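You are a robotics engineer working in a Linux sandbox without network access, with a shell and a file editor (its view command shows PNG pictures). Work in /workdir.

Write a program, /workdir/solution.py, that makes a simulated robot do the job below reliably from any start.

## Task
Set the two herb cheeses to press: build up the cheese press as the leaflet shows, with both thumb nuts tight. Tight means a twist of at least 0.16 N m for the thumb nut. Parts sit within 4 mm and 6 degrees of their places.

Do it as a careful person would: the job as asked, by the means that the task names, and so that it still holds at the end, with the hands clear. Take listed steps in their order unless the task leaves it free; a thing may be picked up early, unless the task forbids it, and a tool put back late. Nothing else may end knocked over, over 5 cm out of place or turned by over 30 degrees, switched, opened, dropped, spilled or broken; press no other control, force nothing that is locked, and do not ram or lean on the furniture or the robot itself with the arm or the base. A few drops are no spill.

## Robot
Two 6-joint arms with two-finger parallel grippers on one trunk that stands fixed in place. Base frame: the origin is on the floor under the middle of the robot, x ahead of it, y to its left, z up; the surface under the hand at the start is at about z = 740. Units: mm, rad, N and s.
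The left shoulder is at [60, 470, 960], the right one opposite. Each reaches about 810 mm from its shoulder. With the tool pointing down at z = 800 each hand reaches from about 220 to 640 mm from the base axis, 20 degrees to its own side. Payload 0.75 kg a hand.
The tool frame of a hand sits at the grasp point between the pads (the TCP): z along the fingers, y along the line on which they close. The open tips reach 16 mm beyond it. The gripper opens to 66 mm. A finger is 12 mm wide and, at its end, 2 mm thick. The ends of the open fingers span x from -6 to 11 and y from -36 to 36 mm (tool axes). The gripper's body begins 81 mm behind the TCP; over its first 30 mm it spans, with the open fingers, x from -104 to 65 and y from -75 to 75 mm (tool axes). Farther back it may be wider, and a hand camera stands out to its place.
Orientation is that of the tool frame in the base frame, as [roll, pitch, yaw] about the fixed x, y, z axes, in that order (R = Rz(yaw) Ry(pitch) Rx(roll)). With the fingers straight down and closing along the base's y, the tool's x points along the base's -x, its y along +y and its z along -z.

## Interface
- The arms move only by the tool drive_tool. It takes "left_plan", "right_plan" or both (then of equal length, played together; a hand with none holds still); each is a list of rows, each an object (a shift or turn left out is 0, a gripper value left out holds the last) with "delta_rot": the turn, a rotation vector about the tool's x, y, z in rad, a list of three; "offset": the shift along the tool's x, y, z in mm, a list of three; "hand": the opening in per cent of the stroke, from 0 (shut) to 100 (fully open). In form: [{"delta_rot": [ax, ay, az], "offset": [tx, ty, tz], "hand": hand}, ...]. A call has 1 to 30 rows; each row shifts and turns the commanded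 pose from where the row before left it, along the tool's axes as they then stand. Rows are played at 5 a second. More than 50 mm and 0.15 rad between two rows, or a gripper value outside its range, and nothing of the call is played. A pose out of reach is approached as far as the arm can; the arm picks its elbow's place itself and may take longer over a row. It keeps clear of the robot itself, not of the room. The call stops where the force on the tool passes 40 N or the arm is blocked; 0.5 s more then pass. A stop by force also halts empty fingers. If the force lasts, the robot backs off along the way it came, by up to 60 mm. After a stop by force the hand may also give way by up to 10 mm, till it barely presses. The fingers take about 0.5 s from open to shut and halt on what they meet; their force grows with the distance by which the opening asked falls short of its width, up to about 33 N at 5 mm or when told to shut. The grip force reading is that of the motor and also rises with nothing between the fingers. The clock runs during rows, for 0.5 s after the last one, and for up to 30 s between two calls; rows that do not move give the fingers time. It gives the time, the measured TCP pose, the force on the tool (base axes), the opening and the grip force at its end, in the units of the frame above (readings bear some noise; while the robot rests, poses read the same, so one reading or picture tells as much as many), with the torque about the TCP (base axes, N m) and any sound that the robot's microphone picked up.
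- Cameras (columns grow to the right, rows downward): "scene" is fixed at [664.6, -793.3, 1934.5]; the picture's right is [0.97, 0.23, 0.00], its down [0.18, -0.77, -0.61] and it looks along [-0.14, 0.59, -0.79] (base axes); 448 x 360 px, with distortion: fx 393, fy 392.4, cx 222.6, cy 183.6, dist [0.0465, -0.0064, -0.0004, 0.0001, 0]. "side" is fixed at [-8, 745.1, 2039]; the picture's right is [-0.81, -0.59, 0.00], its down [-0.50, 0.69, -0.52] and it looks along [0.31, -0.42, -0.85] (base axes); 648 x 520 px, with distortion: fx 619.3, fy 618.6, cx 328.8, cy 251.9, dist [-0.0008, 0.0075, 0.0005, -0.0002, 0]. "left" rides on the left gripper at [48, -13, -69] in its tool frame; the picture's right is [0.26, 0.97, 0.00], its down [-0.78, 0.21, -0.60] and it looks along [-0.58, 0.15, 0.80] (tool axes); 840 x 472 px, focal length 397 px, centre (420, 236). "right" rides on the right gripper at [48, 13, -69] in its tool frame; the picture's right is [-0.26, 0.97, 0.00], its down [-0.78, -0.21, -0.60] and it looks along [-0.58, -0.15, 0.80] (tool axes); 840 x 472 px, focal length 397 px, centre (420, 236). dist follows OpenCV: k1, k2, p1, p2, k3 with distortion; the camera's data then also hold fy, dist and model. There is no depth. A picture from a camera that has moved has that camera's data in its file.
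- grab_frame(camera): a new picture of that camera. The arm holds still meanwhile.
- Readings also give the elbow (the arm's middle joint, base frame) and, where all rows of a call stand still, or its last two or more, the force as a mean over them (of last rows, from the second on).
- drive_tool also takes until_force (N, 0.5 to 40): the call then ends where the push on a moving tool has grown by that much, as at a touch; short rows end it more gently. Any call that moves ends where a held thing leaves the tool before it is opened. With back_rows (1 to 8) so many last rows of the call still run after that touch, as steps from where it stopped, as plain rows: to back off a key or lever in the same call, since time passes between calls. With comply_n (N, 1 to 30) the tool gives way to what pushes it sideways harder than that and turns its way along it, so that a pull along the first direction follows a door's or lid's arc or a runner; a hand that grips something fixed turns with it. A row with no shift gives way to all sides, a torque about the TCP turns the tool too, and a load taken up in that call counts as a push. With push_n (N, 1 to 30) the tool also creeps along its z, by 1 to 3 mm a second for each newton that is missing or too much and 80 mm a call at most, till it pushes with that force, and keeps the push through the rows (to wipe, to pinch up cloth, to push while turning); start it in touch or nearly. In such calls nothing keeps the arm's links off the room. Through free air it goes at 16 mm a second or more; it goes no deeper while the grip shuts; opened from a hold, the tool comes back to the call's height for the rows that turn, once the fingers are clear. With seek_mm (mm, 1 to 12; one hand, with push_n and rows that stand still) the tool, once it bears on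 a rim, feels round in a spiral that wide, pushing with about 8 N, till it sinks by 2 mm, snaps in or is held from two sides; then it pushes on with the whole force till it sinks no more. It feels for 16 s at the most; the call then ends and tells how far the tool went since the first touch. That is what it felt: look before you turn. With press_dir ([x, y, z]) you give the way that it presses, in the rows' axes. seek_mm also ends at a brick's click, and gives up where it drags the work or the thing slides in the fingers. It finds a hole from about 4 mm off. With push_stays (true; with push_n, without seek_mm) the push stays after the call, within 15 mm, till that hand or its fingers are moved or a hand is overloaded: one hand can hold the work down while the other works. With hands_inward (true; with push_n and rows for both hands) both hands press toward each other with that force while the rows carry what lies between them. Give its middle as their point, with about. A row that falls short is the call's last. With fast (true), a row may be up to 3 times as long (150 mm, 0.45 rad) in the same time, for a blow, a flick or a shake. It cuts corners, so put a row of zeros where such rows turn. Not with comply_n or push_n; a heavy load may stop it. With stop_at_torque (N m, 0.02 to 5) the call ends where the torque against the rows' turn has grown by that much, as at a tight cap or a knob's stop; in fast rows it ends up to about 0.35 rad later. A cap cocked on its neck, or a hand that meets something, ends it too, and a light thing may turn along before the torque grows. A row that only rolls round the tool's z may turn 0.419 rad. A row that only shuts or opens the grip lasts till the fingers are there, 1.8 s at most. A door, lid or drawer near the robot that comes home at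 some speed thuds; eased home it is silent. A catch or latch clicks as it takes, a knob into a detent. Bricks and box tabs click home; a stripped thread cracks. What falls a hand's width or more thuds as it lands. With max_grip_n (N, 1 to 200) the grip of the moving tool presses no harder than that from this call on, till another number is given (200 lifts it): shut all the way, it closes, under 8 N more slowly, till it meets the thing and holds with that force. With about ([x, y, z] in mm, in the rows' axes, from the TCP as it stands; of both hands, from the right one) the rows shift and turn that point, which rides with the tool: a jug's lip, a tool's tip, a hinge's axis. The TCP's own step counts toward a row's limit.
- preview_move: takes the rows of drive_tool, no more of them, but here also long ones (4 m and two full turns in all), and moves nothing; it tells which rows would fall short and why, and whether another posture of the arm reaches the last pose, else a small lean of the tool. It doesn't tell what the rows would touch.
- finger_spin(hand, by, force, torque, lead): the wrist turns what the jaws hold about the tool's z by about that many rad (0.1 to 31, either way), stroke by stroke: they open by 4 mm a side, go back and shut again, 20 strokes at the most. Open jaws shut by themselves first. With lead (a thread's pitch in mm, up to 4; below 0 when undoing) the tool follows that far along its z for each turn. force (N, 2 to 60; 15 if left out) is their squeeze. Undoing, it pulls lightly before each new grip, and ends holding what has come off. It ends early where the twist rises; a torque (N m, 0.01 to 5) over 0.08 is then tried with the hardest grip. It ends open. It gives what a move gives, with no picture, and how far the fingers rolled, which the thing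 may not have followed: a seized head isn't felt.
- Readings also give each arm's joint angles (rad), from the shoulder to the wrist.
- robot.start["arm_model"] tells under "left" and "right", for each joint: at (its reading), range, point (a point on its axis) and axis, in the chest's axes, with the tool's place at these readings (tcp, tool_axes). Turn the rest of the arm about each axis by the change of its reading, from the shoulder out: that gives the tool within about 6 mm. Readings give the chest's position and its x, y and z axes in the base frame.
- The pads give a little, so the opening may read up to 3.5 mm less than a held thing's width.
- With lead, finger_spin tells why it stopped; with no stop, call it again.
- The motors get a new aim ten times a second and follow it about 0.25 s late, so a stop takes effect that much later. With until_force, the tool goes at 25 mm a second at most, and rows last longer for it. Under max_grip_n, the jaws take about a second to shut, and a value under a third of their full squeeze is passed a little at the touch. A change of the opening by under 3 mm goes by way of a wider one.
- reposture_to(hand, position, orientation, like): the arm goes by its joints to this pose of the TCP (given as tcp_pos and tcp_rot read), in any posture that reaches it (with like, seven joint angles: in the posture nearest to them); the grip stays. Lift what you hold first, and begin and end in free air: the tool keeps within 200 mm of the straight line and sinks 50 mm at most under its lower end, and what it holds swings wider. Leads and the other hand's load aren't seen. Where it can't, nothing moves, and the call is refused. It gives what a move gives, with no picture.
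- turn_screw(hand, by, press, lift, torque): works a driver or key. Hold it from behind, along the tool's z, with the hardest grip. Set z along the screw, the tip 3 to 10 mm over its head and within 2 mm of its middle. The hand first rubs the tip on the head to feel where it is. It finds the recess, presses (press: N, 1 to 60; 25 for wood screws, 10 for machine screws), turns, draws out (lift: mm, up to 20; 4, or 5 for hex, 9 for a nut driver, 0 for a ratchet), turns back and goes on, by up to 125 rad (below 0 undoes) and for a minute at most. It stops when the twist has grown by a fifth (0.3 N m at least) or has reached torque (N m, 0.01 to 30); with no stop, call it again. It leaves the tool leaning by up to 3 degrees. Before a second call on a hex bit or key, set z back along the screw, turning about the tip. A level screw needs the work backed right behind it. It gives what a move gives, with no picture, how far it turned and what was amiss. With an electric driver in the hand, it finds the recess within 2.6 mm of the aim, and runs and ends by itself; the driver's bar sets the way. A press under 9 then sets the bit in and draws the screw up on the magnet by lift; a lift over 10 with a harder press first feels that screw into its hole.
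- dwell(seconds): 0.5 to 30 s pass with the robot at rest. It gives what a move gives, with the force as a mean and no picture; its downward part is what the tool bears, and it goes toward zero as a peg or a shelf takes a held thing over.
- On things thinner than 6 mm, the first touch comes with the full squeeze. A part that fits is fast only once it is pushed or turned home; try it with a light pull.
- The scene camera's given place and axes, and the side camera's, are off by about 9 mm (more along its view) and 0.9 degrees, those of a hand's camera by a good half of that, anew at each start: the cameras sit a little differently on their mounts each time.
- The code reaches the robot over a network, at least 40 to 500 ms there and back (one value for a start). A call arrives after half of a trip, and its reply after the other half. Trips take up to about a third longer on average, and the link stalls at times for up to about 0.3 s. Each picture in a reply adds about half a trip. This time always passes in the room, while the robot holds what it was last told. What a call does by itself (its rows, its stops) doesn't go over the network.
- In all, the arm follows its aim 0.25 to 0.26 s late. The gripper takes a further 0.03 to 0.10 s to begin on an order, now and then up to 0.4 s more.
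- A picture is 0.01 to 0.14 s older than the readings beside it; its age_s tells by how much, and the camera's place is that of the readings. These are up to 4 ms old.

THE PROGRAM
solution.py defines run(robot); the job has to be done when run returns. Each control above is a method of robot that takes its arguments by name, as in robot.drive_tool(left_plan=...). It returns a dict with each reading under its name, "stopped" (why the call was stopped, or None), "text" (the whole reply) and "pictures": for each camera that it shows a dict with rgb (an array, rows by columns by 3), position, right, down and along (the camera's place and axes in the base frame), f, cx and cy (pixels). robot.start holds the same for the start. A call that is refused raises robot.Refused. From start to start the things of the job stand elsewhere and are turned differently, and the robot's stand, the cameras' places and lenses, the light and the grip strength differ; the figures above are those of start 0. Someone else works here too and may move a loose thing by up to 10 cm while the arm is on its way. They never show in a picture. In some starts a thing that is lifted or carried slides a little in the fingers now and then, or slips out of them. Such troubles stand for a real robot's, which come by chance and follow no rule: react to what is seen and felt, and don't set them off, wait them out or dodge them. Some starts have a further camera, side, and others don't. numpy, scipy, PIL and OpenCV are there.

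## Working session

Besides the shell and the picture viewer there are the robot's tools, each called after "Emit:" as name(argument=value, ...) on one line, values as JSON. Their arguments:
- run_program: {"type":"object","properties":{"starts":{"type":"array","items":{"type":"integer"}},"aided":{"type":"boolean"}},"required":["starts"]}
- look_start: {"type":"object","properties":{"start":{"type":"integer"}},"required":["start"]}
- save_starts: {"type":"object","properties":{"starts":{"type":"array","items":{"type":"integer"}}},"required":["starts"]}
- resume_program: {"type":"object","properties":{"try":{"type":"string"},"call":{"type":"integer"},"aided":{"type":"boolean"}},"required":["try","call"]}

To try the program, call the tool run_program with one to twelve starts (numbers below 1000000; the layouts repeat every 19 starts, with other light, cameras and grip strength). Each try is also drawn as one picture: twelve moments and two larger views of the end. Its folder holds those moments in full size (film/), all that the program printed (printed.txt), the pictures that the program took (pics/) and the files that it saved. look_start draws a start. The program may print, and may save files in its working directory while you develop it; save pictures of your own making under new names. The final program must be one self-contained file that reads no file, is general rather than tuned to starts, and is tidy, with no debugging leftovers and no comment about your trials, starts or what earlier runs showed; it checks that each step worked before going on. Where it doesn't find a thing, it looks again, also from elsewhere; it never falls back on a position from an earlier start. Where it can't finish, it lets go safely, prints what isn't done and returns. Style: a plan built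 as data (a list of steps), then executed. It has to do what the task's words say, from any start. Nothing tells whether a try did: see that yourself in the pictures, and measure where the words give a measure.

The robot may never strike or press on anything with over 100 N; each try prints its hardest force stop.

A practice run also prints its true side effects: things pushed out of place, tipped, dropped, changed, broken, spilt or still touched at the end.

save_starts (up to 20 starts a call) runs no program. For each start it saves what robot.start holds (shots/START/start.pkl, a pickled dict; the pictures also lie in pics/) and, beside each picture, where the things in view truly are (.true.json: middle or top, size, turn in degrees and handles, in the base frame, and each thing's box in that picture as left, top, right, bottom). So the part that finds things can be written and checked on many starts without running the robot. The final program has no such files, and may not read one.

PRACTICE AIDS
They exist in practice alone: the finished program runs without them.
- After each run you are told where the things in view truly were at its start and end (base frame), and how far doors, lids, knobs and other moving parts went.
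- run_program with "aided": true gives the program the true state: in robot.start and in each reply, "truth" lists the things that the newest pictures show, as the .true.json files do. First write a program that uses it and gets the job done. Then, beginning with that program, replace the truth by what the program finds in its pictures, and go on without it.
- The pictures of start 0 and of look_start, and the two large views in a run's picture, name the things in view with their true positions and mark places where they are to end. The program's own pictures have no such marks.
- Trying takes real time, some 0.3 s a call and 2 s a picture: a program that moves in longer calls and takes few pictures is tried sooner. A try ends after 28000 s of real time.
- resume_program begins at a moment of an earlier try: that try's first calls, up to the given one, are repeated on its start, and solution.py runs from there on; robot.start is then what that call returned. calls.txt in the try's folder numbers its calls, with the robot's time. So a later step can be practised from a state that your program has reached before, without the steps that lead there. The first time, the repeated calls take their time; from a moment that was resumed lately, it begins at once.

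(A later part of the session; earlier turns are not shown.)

```bash
cd /workdir/dev; wc -l src/*.py; cat build.py; cat src/a_geometry.py src/b_shapes.py
```

```text
   84 src/a_geometry.py
  120 src/b_shapes.py
  259 src/c_vision.py
  386 src/d_world.py
  245 src/e_planning.py
   95 src/f_arm.py
  206 src/g_job.py
 1395 total
import glob,re,sys
src=''.join(open(f).read() for f in sorted(glob.glob('/workdir/dev/src/*.py')))
open('/workdir/dev/sol.py','w').write(src)
"""Build up the cheese press with two arms and their hand cameras.

The parts are found by fitting their outlines to the pictures. The same fit calibrates the
arms, so that a part in the fingers can be lined up with its place. PLAN lists the steps.
Lengths are in mm and angles in rad; a pose is a 4 x 4 matrix.
"""
import functools
import itertools
from collections import namedtuple

import cv2
import numpy as np
from numpy.linalg import inv, norm
from scipy.linalg import block_diag
from scipy.spatial import ConvexHull
from scipy.spatial.transform import Rotation

TABLE = 740.0
WORK_AREA = np.array([[195.0, -780.0], [860.0, 780.0]])
DEG = np.pi / 180
UP = np.array([0.0, 0.0, 1.0])


class Setback(Exception):
    """A step did not come out as it should."""


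# ---------------------------------------------------------------------------- geometry

def frame(shift=(0, 0, 0), turn=(0, 0, 0)):
    pose = np.eye(4)
    pose[:3, :3] = cv2.Rodrigues(np.array(turn, float))[0]
    pose[:3, 3] = shift
    return pose


def rise(height):
    return frame((0, 0, height))


def spin(angle):
    return frame(turn=(0, 0, angle))


def turn_of(pose):
    return Rotation.from_matrix(pose[:3, :3]).as_rotvec()


def apply(pose, points):
    return np.asarray(points) @ pose[:3, :3].T + pose[:3, 3]


def about(point, turn):
    """The motion that turns space about a point."""
    return frame(point, turn) @ frame(-np.asarray(point))


def nudged(pose, step):
    """The pose shifted by step[:3] and turned about its own origin by step[3:], in outer axes."""
    return frame(step[:3]) @ about(pose[:3, 3], step[3:]) @ pose


def unit(vectors):
    return vectors / np.maximum(norm(vectors, axis=-1, keepdims=True), 1e-9)


def cross(a, b):
    product = np.empty(np.broadcast_shapes(a.shape, b.shape))
    for i, j, k in ((0, 1, 2), (1, 2, 0), (2, 0, 1)):
        product[..., i] = a[..., j] * b[..., k] - a[..., k] * b[..., j]
    return product


def tilt_of(pose):
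    return float(np.arccos(np.clip(pose[2, 2], -1, 1)))


def bearing(vector):
    return float(np.arctan2(vector[1], vector[0]))


def corners(xs, ys, zs):
    return np.array(list(itertools.product(xs, ys, zs)), float)


# ---------------------------------------------------------------------------- shapes

def oblong(length, width, radius, centre=(0, 0)):
    """Points around a rectangle with round corners, anticlockwise."""
    count = int(np.clip(radius, 4, 16))
    arcs = []
    for quarter, signs in enumerate([(1, 1), (-1, 1), (-1, -1), (1, -1)]):
        angles = (quarter + (np.arange(count) + 0.5) / count) * np.pi / 2
        middle = np.multiply(signs, (length / 2 - radius, width / 2 - radius)) + centre
        arcs.append(middle + radius * np.c_[np.cos(angles), np.sin(angles)])
    points = []
    for arc, following in zip(arcs, arcs[1:] + arcs[:1]):
        side = np.linspace(arc[-1], following[0], 2 + int(norm(following[0] - arc[-1]) / 4))
        points += [arc, side[1:-1]]
    return np.pad(np.vstack(points), ((0, 0), (0, 1)))


def circle(radius, centre=(0, 0), lobe=0.0):
    """Points around a circle, or around a knob with eight lobes of that height."""
    angles = np.linspace(0, 2 * np.pi, 64 if radius > 7 else 32, endpoint=False)
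    radii = radius + lobe * np.cos(8 * angles)
    return np.c_[centre[0] + radii * np.cos(angles), centre[1] + radii * np.sin(angles), 0 * angles]


def normals_of(rim):
    ahead = unit(np.roll(rim, -1, 0) - rim)
    return cross(unit(ahead + np.roll(ahead, 1, 0)), UP)


class Prism:
    """A body with upright sides. Bores show as rims in its top; a floor makes the bore a cavity."""
    SIDES = np.vstack([circle(1.0)[::2], UP, -UP])

    def __init__(self, rim, low, high, bevel=0.5, bores=(), floor=None, faint=False):
        self.rim, self.low, self.high, self.bevel, self.faint = rim, low, high, bevel, faint
        self.normals = normals_of(rim)
        self.convex_normals = normals_of(cv2.blur(np.tile(rim, (3, 1)), (1, 9))[len(rim):2 * len(rim)])
        self.bores = [(bore + UP * high, normals_of(bore)) for bore in bores]
        self.cavity = None if floor is None else Prism(bores[0], floor, high + 1)
        self.vertices = np.vstack([rim + UP * low, rim + UP * high])
        self.extent = (self.vertices @ self.SIDES.T).max(0)
        self.middle = self.vertices.mean(0)
        self.radius = norm(self.vertices - self.middle, axis=1).max()

    def distance(self, points):
        """How far the points lie outside of the body, at least."""
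        return (points @ self.SIDES.T - self.extent).max(-1)

    def edges(self, eye):
        """Points of the outline seen from the eye, their outward normals, and which are not bores."""
        facing = ((eye - self.rim) * self.convex_normals).sum(1) > 0
        core, along = self.rim - self.bevel * self.normals, cross(UP, self.normals)
        low, high = self.low + self.bevel, self.high - self.bevel
        pieces = []
        for height, sign, in_view in ((low, -1, eye[2] < low), (high, 1, eye[2] > high)):
            shown = facing != in_view
            pieces.append((core[shown] + UP * height, along[shown], self.normals[shown] + sign * UP))
        heights = np.arange(low + 1, high, 2.0)[:, None] * UP
        for i in np.flatnonzero(facing != np.roll(facing, 1)):
            pieces.append((core[i] + heights, UP + 0 * heights, self.normals[i] + 0 * heights))
        outer = sum(len(piece[0]) for piece in pieces)
        if eye[2] > self.high + 10:
            pieces += [(bore, cross(UP, normals), normals) for bore, normals in self.bores]
        points, along, outward = (np.vstack(column) for column in zip(*pieces))
        normals = unit(cross(along, points - eye))
        normals *= np.where((normals * outward).sum(1) < 0, -1, 1)[:, None]
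        points[:outer] += self.bevel * normals[:outer]
        return points, normals, np.arange(len(points)) < outer

    def hides(self, eye, points):
        rays = points - eye
        hidden = norm(cross(unit(rays), self.middle - eye), axis=1) < self.radius
        if hidden.any():
            rays = rays[hidden]
            slopes = rays @ self.SIDES.T + 1e-9
            meets = (self.extent - 0.3 - self.SIDES @ eye) / slopes
            enter = np.where(slopes < 0, meets, 0).max(1)
            blocked = enter < np.where(slopes > 0, meets, 1).min(1).clip(max=1)
            if self.cavity:
                blocked &= np.maximum(self.cavity.distance(eye + rays * enter[:, None]),
                                      self.cavity.distance(eye + rays)) > 0.5
            hidden[hidden] = blocked
        return hidden


ROD_X, ROD_TOP = 105.0, 181.0
RING_X = 40.0
SIDES_OF_PRESS = (-1, 1)

# Each kind has its origin under its middle. `turns` is the order of its symmetry, 0 if round.
Kind = namedtuple("Kind", "count colour turns prisms")
KINDS = {
    "base": Kind(1, "pale", 2, [Prism(oblong(250, 120, 12), 0, 12, 2)] + [
        Prism(circle(4, (side * ROD_X, 0)), 18, ROD_TOP, 1.8, faint=True) for side in SIDES_OF_PRESS]),
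    "tray": Kind(1, "pale", 2, [Prism(oblong(170, 90, 8), 0, 22, 1.2, [oblong(164, 84, 5)], floor=3)]),
    "grid": Kind(1, "blue", 2, [Prism(oblong(160, 80, 10), 0, 4, 0.8), Prism(oblong(8, 30, 2), 4, 34)] + [
        Prism(circle(35, (side * RING_X, 0)), 4, 10, 0.8, [circle(31.5, (side * RING_X, 0))], floor=4, faint=True)
        for side in SIDES_OF_PRESS]),
    "mould": Kind(2, "pale", 0, [Prism(circle(30), 0, 60, 0.8, [circle(27)], floor=3)]),
    "cheese": Kind(2, "pale", 0, [Prism(circle(25.5), 0, 46, 4)]),
    "follower": Kind(2, "tan", 0, [Prism(circle(26), 0, 12, 1.5), Prism(circle(13), 12, 40, 1.5)]),
    "bar": Kind(1, "tan", 2, [
        Prism(oblong(244, 32, 1), 0, 16, 0.8, [circle(5, (side * ROD_X, 0)) for side in SIDES_OF_PRESS])]),
    "spring": Kind(2, "blue", 0, [Prism(circle(8.7), 0, 36, 1.5)]),
    "washer": Kind(2, "tan", 0, [Prism(circle(12), 0, 6, 0.5, [circle(5)])]),
    "nut": Kind(2, "red", 0, [Prism(circle(15.2, lobe=0.75), 0, 18, 0.5, [circle(4.1)])]),
    "slate": Kind(1, "dark", 2, [Prism(oblong(160, 75, 10), 0, 8, 0.8)]),
}


def finger_pieces(opening):
    """The two fingers as convex sets of points in the tool frame."""
    tip = corners((-2, 7.8), (0, 2.2), (16.5,))
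    waist = corners((-13.2, 14.2), (3, 15.7), (-15,))
    root = corners((-24, 20), (5, 28), (-45,))
    hub = np.vstack([corners((10, 16), (3, 30), (-28,)), corners((10, 22), (3, 55), (-40, -58))])
    pieces = [np.vstack([tip, waist]), np.vstack([waist, root]), hub]
    return [(piece + (0, opening / 2, 0)) * (1, sign, 1) for sign in (1, -1) for piece in pieces]
```

```bash
cd /workdir/dev; cat src/c_vision.py
```

```text
# ---------------------------------------------------------------------------- pictures

FOCAL, CENTRE, SIZE = 397.1, np.array([419.5, 235.5]), np.array([840, 472])

# Colours as the log of red and of blue over green, taken against the table's.
SHADES = [  # name, middle, spread, range of the log of brightness
    ("table", (0.0, 0.0), (0.04, 0.06), (-1.3, 9)), ("pale", (0.16, 0.08), (0.04, 0.07), (-0.6, 9)),
    ("dark", (0.15, 0.12), (0.1, 0.1), (-9, -0.6)), ("red", (1.3, -0.15), (0.28, 0.2), (-9, 9)),
    ("tan", (0.41, -0.32), (0.07, 0.16), (-1.4, 9)), ("tan", (0.38, -1.2), (0.1, 0.3), (-1.8, 9)),
    ("blue", (-0.8, 0.62), (0.22, 0.08), (-9, 9)), ("blue", (-0.36, 0.85), (0.16, 0.14), (-9, 9)),
]
COLOURS = ["pale", "dark", "red", "tan", "blue"]
LABEL = {name: number for number, name in enumerate(["table", *COLOURS, "unseen"])}
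TABLE_TINT = np.array([-0.115, -0.15, 5.2])


def pixels_of(points):
    """Pixels of points that are given in the camera's frame."""
    return points[..., :2] / np.maximum(points[..., 2:], 1.0) * FOCAL + CENTRE


def rays_of(camera, pixels):
    return np.c_[(pixels - CENTRE) / FOCAL, np.ones(len(pixels))] @ camera[:3, :3].T


def on_level(camera, pixels, height):
    """Where the pixels' rays meet a level plane."""
    rays = rays_of(camera, pixels)
    return camera[:3, 3] + rays * (height - camera[2, 3]) / np.minimum(rays[:, 2:], -1e-3)


def lookup(image, pixels):
    columns, rows = (np.clip(np.rint(pixels[..., i]).astype(int), 0, SIZE[i] - 1) for i in (0, 1))
    return image[rows, columns]


def paint(mask, points, value):
    """Fill the convex hull of points that are given in the camera's frame."""
    points = points[points[:, 2] > 4]
    if len(points) > 2:
        cv2.fillConvexPoly(mask, cv2.convexHull(pixels_of(points).round().astype(np.int32)), value)


def profiles(image, pixels, normals, steps):
    grid = (pixels[:, None] + normals[:, None] * steps[None, :, None]).astype(np.float32)
    return cv2.remap(image, grid[..., 0], grid[..., 1], cv2.INTER_LINEAR, borderMode=cv2.BORDER_REPLICATE)


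def peaks(strength, steps, windows, least):
    """The strongest peak near the middle of each row, and whether it is a real one."""
    best = (strength * np.exp(-0.5 * (steps / windows[:, None]) ** 2)
            * (abs(steps) <= windows[:, None] + 0.5))[:, 1:-1].argmax(1) + 1
    before, top, after = (strength[np.arange(len(best)), best + i] for i in (-1, 0, 1))
    fine = np.clip(0.5 * (before - after) / np.minimum(before - 2 * top + after, -1e-6), -1, 1)
    return steps[best] + fine * (steps[1] - steps[0]), (top > least) & (top >= np.maximum(before, after))


class Picture:
    """A hand camera's picture with its colour labels and the arm's readings at that moment."""

    def __init__(self, rgb, joints, opening, tint):
        self.joints, self.opening = joints, opening
        self.image = cv2.GaussianBlur(rgb.astype(np.float32), (0, 0), 0.7)
        red, green, blue = cv2.split(np.log(self.image + 8))
        tones = [red - green, blue - green, green]
        sparse = np.stack([tone[::4, ::4].ravel() for tone in tones], 1)
        for spread in (0.08, 0.05):
            like = (norm(sparse[:, :2] - tint[:2], axis=1) < spread) & (abs(sparse[:, 2] - tint[2]) < 0.5)
            if like.sum() > 1200:
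                tint = np.median(sparse[like], 0)
        self.tint = tint
        reds, blues, light = (tone - np.float32(level) for tone, level in zip(tones, tint))
        misfit = np.stack([abs(reds - middle[0]) / spread[0] + abs(blues - middle[1]) / spread[1]
                           + np.float32(50) * ((light < least) | (light > most))
                           for _, middle, spread, (least, most) in SHADES])
        self.labels = np.array([LABEL[shade[0]] for shade in SHADES], np.uint8)[misfit.argmin(0)]

    def mask_fingers(self, mount):
        mask = np.zeros_like(self.labels)
        for piece in finger_pieces(self.opening):
            paint(mask, apply(inv(mount), piece), 1)
        mask = cv2.dilate(mask, np.ones((9, 9), np.uint8))
        mask[:3] = mask[-3:] = mask[:, :3] = mask[:, -3:] = 1
        self.labels[mask > 0] = LABEL["unseen"]

    def sharp_edges(self, pixels, normals, windows):
        """Offsets along the normals to the nearest change of colour or brightness."""
        steps = np.arange(-windows.max() - 1.5, windows.max() + 1.6, 0.5)
        shades = profiles(self.image, pixels, normals, steps)
        change = shades[:, 2:] - shades[:, :-2]
        return peaks(norm(change - 0.6 * change.mean(2, keepdims=True), axis=2), steps[1:-1], windows, 2.5)

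    def colour_edges(self, pixels, normals, windows, colours):
        """Offsets along the normals to the nearest place where a colour ends."""
        steps = np.arange(-round(windows.max()) - 4.5, round(windows.max()) + 5)
        labels = lookup(self.labels, pixels[:, None] + normals[:, None] * steps[None, :, None])
        inside = labels == colours[:, None]
        outside = np.where(labels == LABEL["table"], 1, 0.7 * (~inside & (labels != LABEL["unseen"])))
        count = len(steps) - 5
        strength = (sum(inside[:, i:i + count] for i in range(3)) * sum(outside[:, i:i + count] for i in range(3, 6)))
        return peaks(strength / 9, steps[2:-3] + 0.5, windows, 0.4)


def robust_step(slopes, offsets, scale, information, pull):
    """One Gauss-Newton step that discounts outliers, with the information that results.
    Columns of the slopes beyond the state are biases of unit spread, which are eliminated."""
    size = len(pull)
    prior = np.eye(slopes.shape[1])
    prior[:size, :size] = information
    step, pull = np.zeros(len(prior)), np.pad(pull, (0, len(prior) - size))
    for _ in range(4):
        weights = 0.3 / (scale ** 2 + (offsets - slopes @ step) ** 2)
        total = prior + slopes.T @ (slopes * weights[:, None])
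        step = np.linalg.solve(total, slopes.T @ (weights * offsets) + pull)
    return step[:size], total[:size, :size] - total[:size, size:] @ inv(total[size:, size:]) @ total[size:, :size]


def in_picture(camera, points, normals):
    """Pixels of edge points, the edges' normals there, and pixels per mm of the points' motion."""
    local, across = (points - camera[:3, 3]) @ camera[:3, :3], normals @ camera[:3, :2]
    gain = FOCAL / np.maximum(local[:, 2], 1) / np.maximum(norm(across, axis=1), 1e-3)
    return pixels_of(local), unit(across), normals * gain[:, None]


def motion_slopes(points, gradients, origin, axes):
    """Pixels per mm and per rad of a shift and a turn about the origin, given in these axes."""
    return np.c_[gradients @ axes, cross(points - origin, gradients) @ axes]


def find_mount(pictures, nominal):
    """The camera's true place on the hand, from the outlines of the open fingers."""
    lines = np.array([[(7.8, 2.2, 16.5), (14.2, 15.7, -15)], [(-2, 0, 16.5), (7.8, 0, 16.5)],
                      [(-2, 0, 16.5), (-13.2, 3, -15)]]) + (0, pictures[0].opening / 2, 0)
    lines = np.vstack([lines, lines * (1, -1, 1)])
    points = np.vstack([np.linspace(*line, 16)[1:-1] for line in lines])
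    along = np.repeat(lines[:, 1] - lines[:, 0], 14, 0)
    core = np.repeat([lines[:3].mean((0, 1)), lines[3:].mean((0, 1))], 42, 0)
    brightness = np.median([picture.image.max(2) for picture in pictures], 0)
    information = np.diag(np.r_[4, 4, 11, [0.45 * DEG] * 3] ** -2.0)
    results = []
    for x, y, depth in corners((-5, 5), (-5, 5), (-22, -7, 7, 20)):
        error = np.array([x, y, depth, 0, 0, 0])
        for window in (45, 30, 16, 8, 4, 2, 2):
            mount = nominal @ frame(error[:3], error[3:])
            normals = unit(cross(along, points - mount[:3, 3]))
            normals *= np.sign(((points - core) * normals).sum(1))[:, None]
            pixels, across, gradients = in_picture(mount, points, normals)
            steps = np.arange(-window - 1.5, window + 1.6, 0.5)
            shades = profiles(brightness, pixels, across, steps)
            offsets, found = peaks(shades[:, 2:] - shades[:, :-2], steps[1:-1], np.full(len(points), window), 8)
            slopes = -motion_slopes(points, gradients, mount[:3, 3], mount[:3, :3])
            error += robust_step(slopes[found], offsets[found], max(window / 4, 0.3), information,
                                 -information @ error)[0]
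        results.append(((found & (abs(offsets) < 1)).sum(), nominal @ frame(error[:3], error[3:])))
    find_mount.dbg = sorted(r[0] for r in results)[::-1]  #dbg
    return max(results, key=lambda result: result[0])[1]


def blobs_of(mask):
    """The contours of a mask's patches, without specks and threads."""
    mask = cv2.morphologyEx(mask.astype(np.uint8), cv2.MORPH_CLOSE, np.ones((3, 3), np.uint8))
    mask = cv2.morphologyEx(mask, cv2.MORPH_OPEN, np.ones((5, 5), np.uint8))
    contours = cv2.findContours(mask, cv2.RETR_EXTERNAL, cv2.CHAIN_APPROX_NONE)[0]
    return [contour[:, 0].astype(np.float32) for contour in contours if len(contour) >= 20]


def landmarks(picture, camera):
    """Kind and middle pixel of each patch that is wholly in view and has the size of a known thing."""
    cut = cv2.dilate((picture.labels == LABEL["unseen"]).astype(np.uint8), np.ones((7, 7), np.uint8))
    marks = []
    for colour in COLOURS:
        for blob in blobs_of(picture.labels == LABEL[colour]):
            ground = on_level(camera, blob, TABLE).astype(np.float32)
            moments = cv2.moments(ground[:, :2].copy())
            middle = np.array([moments["m10"], moments["m01"], TABLE * moments["m00"]]) / max(moments["m00"], 1)
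            if lookup(cut, blob).mean() > 0.05 or norm(middle - camera[:3, 3]) > 750:
                continue
            misfits = {}
            for name, kind in KINDS.items():
                if kind.colour == colour:
                    shape = pixels_of(apply(inv(camera), kind.prisms[0].vertices + middle)).astype(np.float32)
                    misfits[name] = abs(np.log(cv2.contourArea(cv2.convexHull(shape)) / cv2.contourArea(blob)))
            if min(misfits.values()) < 0.5:
                marks.append((min(misfits, key=misfits.get), pixels_of(apply(inv(camera), middle))))
    return marks


def bare_outline(kind, pose, camera):
    """Pixels and normals of the line along which a thing of this kind would meet its background."""
    eye = apply(inv(pose), camera[:3, 3])
    prisms = [prism for prism in KINDS[kind].prisms if not prism.faint]
    pieces = []
    for prism in prisms:
        points, normals, keep = prism.edges(eye)
        for other in prisms:
            if other is not prism:
                keep &= ~other.hides(eye, eye + 3 * (points - eye))
        pieces.append(np.c_[points, normals][keep])
    pieces = np.vstack(pieces)
    pixels, across, _ = in_picture(camera, apply(pose, pieces[:, :3]), pieces[:, 3:] @ pose[:3, :3].T)
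    keep = thinned(pixels, max(2, np.ptp(pixels, axis=0).sum() / 45))
    return pixels[keep], across[keep]


def thinned(pixels, spacing):
    """Picks points of a run so that they lie about that many pixels apart."""
    length = np.r_[0, np.cumsum(norm(np.diff(pixels, axis=0), axis=1))]
    return np.diff(length // spacing, prepend=-1) > 0


def contrast(labels, colour, pixels, across, slack):
    """For each point of an outline: how well it parts the colour from a background, 0 to 1."""
    inner, outer = (lookup(labels, pixels + sign * slack * across) for sign in (-1, 1))
    background = np.full(len(LABEL), 0.55)
    background[[LABEL["table"], LABEL["dark"]]] = 1, 0.85
    background[LABEL[colour]] = 0
    seen = (inner != LABEL["unseen"]) & (outer != LABEL["unseen"])
    return np.where(seen, (inner == LABEL[colour]) * background[outer], 0.35)


def slack_for(kind, camera, point):
    """How many pixels an outline may be off in a rough match."""
    size = np.sqrt(np.prod(np.ptp(KINDS[kind].prisms[0].rim[:, :2], axis=0)))
    return max(2.5, 0.06 * size * FOCAL / apply(inv(camera), point)[2])


def score_of(kind, pose, labels, camera):
    return contrast(labels, KINDS[kind].colour, *bare_outline(kind, pose, camera),
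                    slack_for(kind, camera, pose[:3, 3])).mean()


def match(kind, rest, labels, camera, blob):
    """The best score and pose of a thing of this kind, lying in its rest pose, on a blob of pixels."""
    colour, prism = KINDS[kind].colour, KINDS[kind].prisms[0]
    height = apply(rest, prism.middle)[2]
    ground = on_level(camera, blob, height)
    heading = cv2.minAreaRect(ground[:, :2].astype(np.float32))[2] * DEG
    lying = abs(rest[2, 2]) < 0.9
    turns = np.arange(24) * np.pi / 12 if lying else [0, np.pi / 2] if KINDS[kind].turns else [0]
    trials = [(ground.mean(0), heading + turn) for turn in turns]
    slack = slack_for(kind, camera, ground.mean(0))
    reach, step = np.minimum(np.ptp(blob, axis=0) / 2, 14 * slack) + slack, slack
    for swing in (7 * DEG, 3 * DEG, 1.5 * DEG, 0):
        shifts = corners(*(np.arange(-(side // step), side // step + 1) * step for side in reach), (0,))[:, :2]
        results = []
        for middle, heading in trials:
            pose = frame(middle * (1, 1, 0), (0, 0, heading)) @ rest
            pixels, across = bare_outline(kind, pose, camera)
            scores = contrast(labels, colour, pixels + shifts[:, None], across, slack).mean(1)
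            pixel = pixels_of(apply(inv(camera), middle)) + shifts[scores >= scores.max() - 0.01].mean(0)
            results.append((scores.max(), on_level(camera, pixel[None], height)[0], heading))
        score, middle, heading = max(results, key=lambda result: result[0])
        if score < 0.35:
            break
        trials = [(middle, heading + turn) for turn in ((0, -swing, swing) if len(turns) > 1 else (0,))]
        reach, step = (2 * slack, 2 * slack), slack / 2
    return score, frame(middle * (1, 1, 0), (0, 0, heading)) @ rest
```

```bash
cd /workdir/dev; cat src/d_world.py
```

```text
# ---------------------------------------------------------------------------- the arms' geometry

SHOULDERS = {"left": np.array([60.0, 470.0, 960.0]), "right": np.array([60.0, -470.0, 960.0])}
MOUNTS = {"left": frame((48, -13, -69), np.radians([-31.13, -23.9, 72.39])),
          "right": frame((48, 13, -69), np.radians([-25.68, -33.25, 100.75]))}
UPPER_ARM, FOREARM, HAND = np.array([59.55, 0, 300]), 300.0, 199.7
JOINT_AXES = np.eye(3)[[2, 1, 1, 2, 1, 2]]
JOINT_SHIFTS = np.array([(0, 0, 0), (0, 0, 0), UPPER_ARM, UP * FOREARM, (0, 0, 0), (0, 0, 0)])


def joint_frames(side, joints):
    frames = [frame(SHOULDERS[side])]
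    for shift, axis, angle in zip(JOINT_SHIFTS, JOINT_AXES, joints):
        frames.append(frames[-1] @ frame(shift, axis * angle))
    return frames[1:]


def forward(side, joints):
    return joint_frames(side, joints)[-1] @ rise(HAND)


def wrist_of(side, poses):
    return poses[..., :3, 3] - HAND * poses[..., :3, 2] - SHOULDERS[side]


def backward(side, poses):
    """The joint angles for tool poses, elbow up; a pose out of reach gets a straight arm."""
    x, y, z = wrist_of(side, poses).T
    upper, kink = norm(UPPER_ARM), np.arctan2(UPPER_ARM[0], UPPER_ARM[2])
    bend = np.arccos(np.clip((x * x + y * y + z * z - upper ** 2 - FOREARM ** 2) / (2 * upper * FOREARM), -1, 1))
    waist = np.arctan2(y, x)
    lean = np.arctan2(np.hypot(x, y), z) - kink - np.arctan2(FOREARM * np.sin(bend), upper + FOREARM * np.cos(bend))
    forearm = Rotation.from_euler("ZY", np.transpose([waist, lean + bend + kink])).as_matrix()
    hand = np.swapaxes(forearm, -1, -2) @ poses[..., :3, :3]
    return np.transpose([waist, lean, bend + kink, np.arctan2(hand[..., 1, 2], hand[..., 0, 2]),
                         np.arccos(np.clip(hand[..., 2, 2], -1, 1)), np.arctan2(hand[..., 2, 1], -hand[..., 2, 0])])


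class Chain:
    """An arm's geometry with what is known of its errors: the offsets of its joint readings, of its
    shoulder and of its tool, and a small remainder at the tool that changes with the posture."""
    SPREAD = np.r_[np.array([2, 1, 1, 4, 2, 3.5]) * DEG,
                   [4, 4, 2], np.repeat([0.12 * DEG, 1.2, 0.25 * DEG, 0.4, 0.07 * DEG], 3)]
    SIZE, REMAINDER = len(SPREAD), slice(18, None)

    def __init__(self, side):
        self.side, self.mount, self.tint = side, MOUNTS[side], TABLE_TINT
        self.errors = np.zeros(self.SIZE)
        self.joints = self.joints_at_look = np.zeros(6)

    def prior(self):
        """The errors' covariance: the tool may be degrees off, but its tips only some millimetres."""
        joints = backward(self.side, frame(SHOULDERS[self.side] + (520, 0, -140), (0, np.pi, 0)))
        tips = np.array([forward(self.side, joints + step)[:3, 3] for step in 1e-4 * np.eye(6)])
        slopes = np.pad((tips - forward(self.side, joints)[:3, 3]) / 1e-4, ((0, self.SIZE - 6), (0, 0)))
        return inv(np.diag(self.SPREAD ** -2.0) + slopes @ slopes.T / 3.0 ** 2)

    def misfits(self):
        """The displacements of the shoulder and of the tool."""
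        tool = self.errors[12:18] + self.errors[self.REMAINDER]
        return frame(self.errors[6:9]) @ about(SHOULDERS[self.side], self.errors[9:12]), frame(tool[:3], tool[3:])

    def pose_at(self, joints):
        shoulder, tool = self.misfits()
        return shoulder @ forward(self.side, joints + self.errors[:6]) @ tool

    def pose(self):
        return self.pose_at(self.joints)

    def camera(self):
        return self.pose() @ self.mount

    def joints_for(self, pose):
        """What the joints read when the tool truly has this pose."""
        shoulder, tool = self.misfits()
        return backward(self.side, inv(shoulder) @ pose @ inv(tool)) - self.errors[:6]

    def slopes(self, points, gradients):
        """Pixels per unit of each error, for points that stand still in the room."""
        frames = joint_frames(self.side, self.joints + self.errors[:6])
        joints = [cross(points - at[:3, 3], gradients) @ (at[:3, :3] @ axis) for at, axis in zip(frames, JOINT_AXES)]
        pose = self.pose()
        tool = motion_slopes(points, gradients, pose[:3, 3], pose[:3, :3])
        return -np.c_[np.transpose(joints), motion_slopes(points, gradients, SHOULDERS[self.side], np.eye(3)),
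                      tool, tool]

    def shift(self, step):
        self.errors = self.errors + step


def align_roughly(views):
    """Set the offsets of the arms' joints and shoulders so that the landmarks of all views fall together."""
    arms, seen = list(dict.fromkeys(arm for arm, _ in views)), []
    for arm, picture in views:
        arm.joints = picture.joints
        seen.append(landmarks(picture, arm.camera()))
    names = [(view, kind) for view, marks in enumerate(seen) for kind, _ in marks]
    pairs = np.array([(i, j) for (i, first), (j, second) in itertools.combinations(enumerate(names), 2)
                      if first[0] != second[0] and first[1] == second[1]], int).reshape(-1, 2)

    def gaps(offsets):
        spots = []
        for arm, own in zip(arms, offsets.reshape(-1, 8)):
            arm.errors = np.pad(own, (0, Chain.SIZE - 8))
        for (arm, picture), marks in zip(views, seen):
            arm.joints = picture.joints
            camera = arm.camera()
            spots += [on_level(camera, pixel[None], TABLE + KINDS[kind].prisms[0].middle[2])[0, :2]
                      for kind, pixel in marks]
        return np.subtract(*np.reshape(spots, (-1, 2))[pairs.T]).ravel()

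    information = inv(block_diag(*(arm.prior()[:8, :8] for arm in arms)))
    offsets = np.zeros(len(information))
    for scale in np.geomspace(45, 5, 14):
        now = gaps(offsets)
        slopes = np.transpose([gaps(offsets + step) - now for step in 1e-4 * np.eye(len(offsets))]) / 1e-4
        weights = np.repeat((1 + (norm(now.reshape(-1, 2), axis=1) / scale) ** 2) ** -2.0, 2) / scale ** 2
        offsets -= np.linalg.solve(information + slopes.T @ (slopes * weights[:, None]),
                                   slopes.T @ (weights * now) + information @ offsets)
    gaps(offsets)


# ---------------------------------------------------------------------------- what is where

ON_TABLE = np.array([40, 40, 0.2, 0.15 * DEG, 0.15 * DEG, 20 * DEG])
SHIFTED = np.array([15, 15, 0, 0, 0, 10 * DEG])
PERCHED = np.array([40, 40, 5, 5 * DEG, 5 * DEG, 20 * DEG])  # a cheese may stand on the slate or on its edge

# The share of a thing's outline that was in view, and the shares of that part which lay on an
# edge, had the thing's colour inside, and had another colour outside as well.
Sighting = namedtuple("Sighting", "share sharp coloured distinct")
UNSEEN = Sighting(0, 0, 0, 0)
FAINT, BORE, OUTER = range(3)
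NEAR = 680.0  # things farther from the camera are neither entered nor struck off


def overlap(kind, pose, other_kind, other_pose):
    """Whether two things of one colour would take up much the same room."""
    first, second = KINDS[kind].prisms[0], KINDS[other_kind].prisms[0]
    between = inv(pose) @ other_pose
    return KINDS[kind].colour == KINDS[other_kind].colour and min(
        first.distance(apply(between, second.middle)), second.distance(apply(inv(between), first.middle))) < 8


class Thing:
    """A part. Its parent is None in the room, the base once it is fitted, an arm while it is held."""

    def __init__(self, kind):
        self.kind, self.prisms = kind, KINDS[kind].prisms
        self.local = self.parent = None
        self.sighting, self.evidence = UNSEEN, 0.0

    def pose(self):
        return self.local if self.parent is None else self.parent.pose() @ self.local

    def shift(self, step):
        self.local = nudged(self.local, step)


class World:
    """One Kalman filter over the arms' errors and the poses of all things, fed by their outlines."""

    def __init__(self, arms):
        self.arms, self.things = arms, []
        self.covariance = None
        self.forget()

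    def forget(self):
        self.things = []
        self.covariance = block_diag(*(arm.prior() for arm in self.arms))

    def block(self, member):
        if member in self.arms:
            start = Chain.SIZE * self.arms.index(member)
            return slice(start, start + Chain.SIZE)
        start = Chain.SIZE * len(self.arms) + 6 * self.things.index(member)
        return slice(start, start + 6)

    def drop(self, thing):
        block = self.block(thing)
        self.covariance = np.delete(np.delete(self.covariance, block, 0), block, 1)
        self.things.remove(thing)

    def put(self, thing, pose, spread, parent=None, pivot=None):
        """Enter a thing at a pose, in place of what was known of it."""
        if thing in self.things:
            self.drop(thing)
        thing.parent, thing.local = parent, pose if parent is None else inv(parent.pose()) @ pose
        self.things.append(thing)
        self.covariance = np.pad(self.covariance, (0, 6))
        self.doubt(thing, spread, pivot)

    def doubt(self, thing, spread, pivot=None):
        """Add uncertainty to a thing's pose, in its parent's axes; turns are about the pivot."""
        root = np.diag(np.array(spread, float))
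        if pivot is not None:
            root[:3, 3:] = cross(root[3:, 3:], thing.local[:3, 3] - pivot).T
        self.covariance[self.block(thing), self.block(thing)] += root @ root.T

    def loose(self, kind):
        """The things of a kind that stand about, the best attested first."""
        return sorted((thing for thing in self.things if thing.kind == kind and thing.parent is None),
                      key=lambda thing: -thing.evidence)

    def in_view(self, camera):
        shown = []
        for thing in self.things:
            local = apply(inv(camera) @ thing.pose(), np.vstack([prism.vertices[::4] for prism in thing.prisms]))
            inside = (abs(pixels_of(local) - CENTRE) < SIZE / 2).all(1) & (local[:, 2] > 10)
            if inside.any() and local[inside, 2].min() < 750:
                shown.append(thing)
        return shown

    def outlines(self, camera, picture):
        """For each thing in view: its visible edge points and normals in its own frame, their roles,
        and the share of its outline that they make up."""
        shown, eye = self.in_view(camera), camera[:3, 3]
        bodies = [(index, thing.pose(), prism) for index, thing in enumerate(shown) for prism in thing.prisms]
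        pieces = []
        for number, (index, pose, prism) in enumerate(bodies):
            points, normals, outer = prism.edges(apply(inv(pose), eye))
            placed = apply(pose, points)
            pixels = pixels_of((placed - eye) @ camera[:3, :3])
            roles = np.where(prism.faint, FAINT, np.where(outer, OUTER, BORE))
            pieces.append(np.c_[points, normals, placed, roles, np.tile((index, number), (len(points), 1)),
                                lookup(picture.labels, pixels) != LABEL["unseen"]][thinned(pixels, 3.5)])
        if not pieces:
            return {}
        table = np.vstack(pieces)
        placed, roles, owners, numbers, visible = table[:, 6:9], *table[:, 9:12].T, table[:, 12] > 0
        for number, (_, pose, prism) in enumerate(bodies):
            tested = visible & (numbers != number)
            visible[tested] = ~prism.hides(apply(inv(pose), eye), apply(inv(pose), placed[tested]))
        outlines = {}
        for index, thing in enumerate(shown):
            own = visible & (owners == index)
            if (own & (roles > FAINT)).sum() > 5 or own.sum() > 20:
                share = visible[(owners == index) & (roles > FAINT)].mean()
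                outlines[thing] = table[own, :3], table[own, 3:6], roles[own], share
        return outlines

    def measure(self, arm, picture, outlines, window):
        """How far the picture's edges lie from the outlines, and how that changes with the state."""
        owners = np.repeat(np.arange(len(outlines)), [len(outline[2]) for outline in outlines.values()])
        poses = np.array([thing.pose() for thing in outlines])[owners]
        points, normals, roles = (np.concatenate(column) for column in list(zip(*outlines.values()))[:3])
        points = np.einsum("nij,nj->ni", poses[:, :3, :3], points) + poses[:, :3, 3]
        pixels, across, gradients = in_picture(arm.camera(), points, np.einsum("nij,nj->ni", poses[:, :3, :3], normals))
        slopes = np.zeros((len(points), len(self.covariance)))
        slopes[:, self.block(arm)] = arm.slopes(points, gradients)
        for index, member in enumerate(outlines):
            own = owners == index
            while isinstance(member, Thing):
                axes = np.eye(3) if member.parent is None else member.parent.pose()[:3, :3]
                slopes[own, self.block(member)] = motion_slopes(points[own], gradients[own], member.pose()[:3, 3], axes)
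                member = member.parent
            if member is arm:
                slopes[own, self.block(arm)] = 0
        windows = np.clip(3 * np.sqrt(((slopes @ self.covariance) * slopes).sum(1)) + 1, 2, window)
        offsets, found = picture.sharp_edges(pixels, across, np.minimum(windows, 6))
        colours, wide = np.array([LABEL[KINDS[thing.kind].colour] for thing in outlines])[owners], windows > 6
        if wide.any():
            offsets[wide], found[wide] = picture.colour_edges(pixels[wide], across[wide], windows[wide], colours[wide])
            found &= ~wide | (roles == OUTER)
        inside, outside = (lookup(picture.labels, pixels + step * across) == colours for step in (-2.5, 2.5))
        biases = np.zeros((len(points), len(outlines), 3))
        biases[np.arange(len(points)), owners] = (np.c_[1.5 * (roles != BORE), across]
                                                  * np.hypot(0.2, 0.08 * norm(gradients, axis=1))[:, None])
        for index, (thing, outline) in enumerate(outlines.items()):
            solid, outer = (owners == index) & (roles > FAINT), (owners == index) & (roles == OUTER)
            thing.sighting = UNSEEN if not outer.any() else Sighting(
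                outline[3], (found & (abs(offsets) < 1.3))[solid].mean(), inside[outer].mean(),
                (inside & ~outside)[outer].mean())
        self.dbg = owners, roles, offsets, found, gradients, points  #dbg
        return np.c_[slopes, biases.reshape(len(points), -1)][found], offsets[found]

    def fit(self, arm, picture, widest):
        """Move the estimate till the outlines lie on the picture's edges."""
        total = information = inv(self.covariance)
        moved = np.zeros(len(self.covariance))
        for thing in self.things:
            thing.sighting = UNSEEN
        for windows in ([size for size in (36, 26, 18) if size <= widest], (12, 8, 5), (3, 2, 2)):
            outlines = self.outlines(arm.camera(), picture) if windows else {}
            for window in windows if outlines else ():
                step, total = robust_step(*self.measure(arm, picture, outlines, window), max(window / 4, 0.6),
                                          information, -information @ moved)
                moved += step
                for member in self.arms + self.things:
                    member.shift(step[self.block(member)])
        covariance = inv(total)
        self.covariance = (covariance + covariance.T) / 2

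    def snapshot(self):
        return self.covariance.copy(), [arm.errors for arm in self.arms], {thing: thing.local for thing in self.things}

    def restore(self, snapshot):
        self.covariance, self.things = snapshot[0].copy(), list(snapshot[2])
        for arm, errors in zip(self.arms, snapshot[1]):
            arm.errors = errors
        for thing, local in snapshot[2].items():
            thing.local = local

    def unexplained(self, camera, picture, known):
        """The labels without the known things, and the pixels of the work area that are clear of these."""
        covered, area = np.zeros_like(picture.labels), np.zeros_like(picture.labels)
        for thing in known:
            for prism in thing.prisms:
                paint(covered, apply(inv(camera) @ thing.pose(), prism.vertices), 1)
        spots = apply(inv(camera), corners(*(np.linspace(*span, 30) for span in WORK_AREA.T), (TABLE + 10,)))
        paint(area, spots[spots[:, 2] > 30], 1)
        labels = np.where(covered > 0, np.uint8(LABEL["unseen"]), picture.labels)
        return labels, (area > 0) & (cv2.dilate(covered, np.ones((7, 7), np.uint8)) == 0)

    def discover(self, camera, labels, free):
        """Score, pose and kind of each thing in the free part of a picture."""
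        finds = []
        for colour in COLOURS:
            for blob in blobs_of((labels == LABEL[colour]) & free):
                ground = on_level(camera, blob, TABLE + 10)
                if norm(ground.mean(0) - camera[:3, 3]) > NEAR:
                    continue
                area = cv2.contourArea(ground[:, :2].astype(np.float32))
                matches = [(*match(kind, rise(TABLE), labels, camera, blob), kind) for kind in KINDS
                           if KINDS[kind].colour == colour
                           and 0.35 < area / np.prod(np.ptp(KINDS[kind].prisms[0].rim[:, :2], axis=0)) < 9]
                if matches:
                    finds.append(max(matches, key=lambda found: found[0]))
        return [found for found in finds if found[0] > 0.72]

    def age(self, arm):
        """Let the remainder of the arm's error fade with the way that it has gone since it last looked."""
        kept = min(0.9, np.exp(-norm(arm.joints - arm.joints_at_look) / 0.4))
        remainder = np.arange(len(self.covariance))[self.block(arm)][Chain.REMAINDER]
        self.covariance[remainder] *= kept
        self.covariance[:, remainder] *= kept
        self.covariance[remainder, remainder] += (1 - kept ** 2) * Chain.SPREAD[Chain.REMAINDER] ** 2
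        arm.errors, arm.joints_at_look = arm.errors.copy(), arm.joints
        arm.errors[Chain.REMAINDER] *= kept

    def doubtful(self, camera):
        """The loose things whose outline did not suit the last picture."""
        return [thing for thing in self.things if thing.parent is None and thing.sighting.share > 0.35
                and norm(thing.pose()[:3, 3] - camera[:3, 3]) < NEAR
                and (thing.sighting.distinct < 0.65 or thing.sighting.sharp < 0.3)]

    def observe(self, arm, picture, widest=12):
        """Take in a picture: refine what is known, drop what is gone, add what is new."""
        arm.joints = picture.joints
        self.age(arm)
        before = self.snapshot()
        self.fit(arm, picture, widest)
        camera = arm.camera()
        doubtful = {thing: thing.sighting for thing in self.doubtful(camera)}
        if doubtful:
            self.restore(before)
            for thing in doubtful:
                self.doubt(thing, SHIFTED)
            self.fit(arm, picture, 36)
            bettered = [thing for thing, was in doubtful.items() if thing.sighting.distinct > max(was.distinct, 0.6) + 0.1]
            self.restore(before)
            for thing in bettered:
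                self.doubt(thing, SHIFTED)
            before, widest = self.snapshot(), 36 if bettered else widest
            self.fit(arm, picture, widest)
        doubtful = self.doubtful(camera)
        gone = [thing for thing in doubtful if thing.sighting.share > 0.55 and (
            thing.sighting.coloured < 0.2 or thing.evidence < 1 and thing.sighting.distinct < 0.35)]
        new = []
        labels, free = self.unexplained(camera, picture, set(self.in_view(camera)) - set(doubtful))
        for score, pose, kind in self.discover(camera, labels, free):
            rivals = [thing for thing in self.things if overlap(thing.kind, thing.pose(), kind, pose)]
            if all(thing in doubtful and (thing.kind == kind or thing.evidence < 1 or thing in gone)
                   and score_of(thing.kind, thing.pose(), labels, camera) < score - 0.1 for thing in rivals):
                gone += [thing for thing in rivals if thing not in gone]
                new.append((kind, pose))
        if gone or new:
            self.restore(before)
            for thing in gone:
                self.drop(thing)
            for kind, pose in new:
                self.put(Thing(kind), pose, PERCHED if kind == "cheese" else ON_TABLE)
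            self.fit(arm, picture, max(widest, 18))
        for thing in self.things:
            thing.evidence += thing.sighting.share * (thing.sighting.sharp + thing.sighting.distinct - 1)
```

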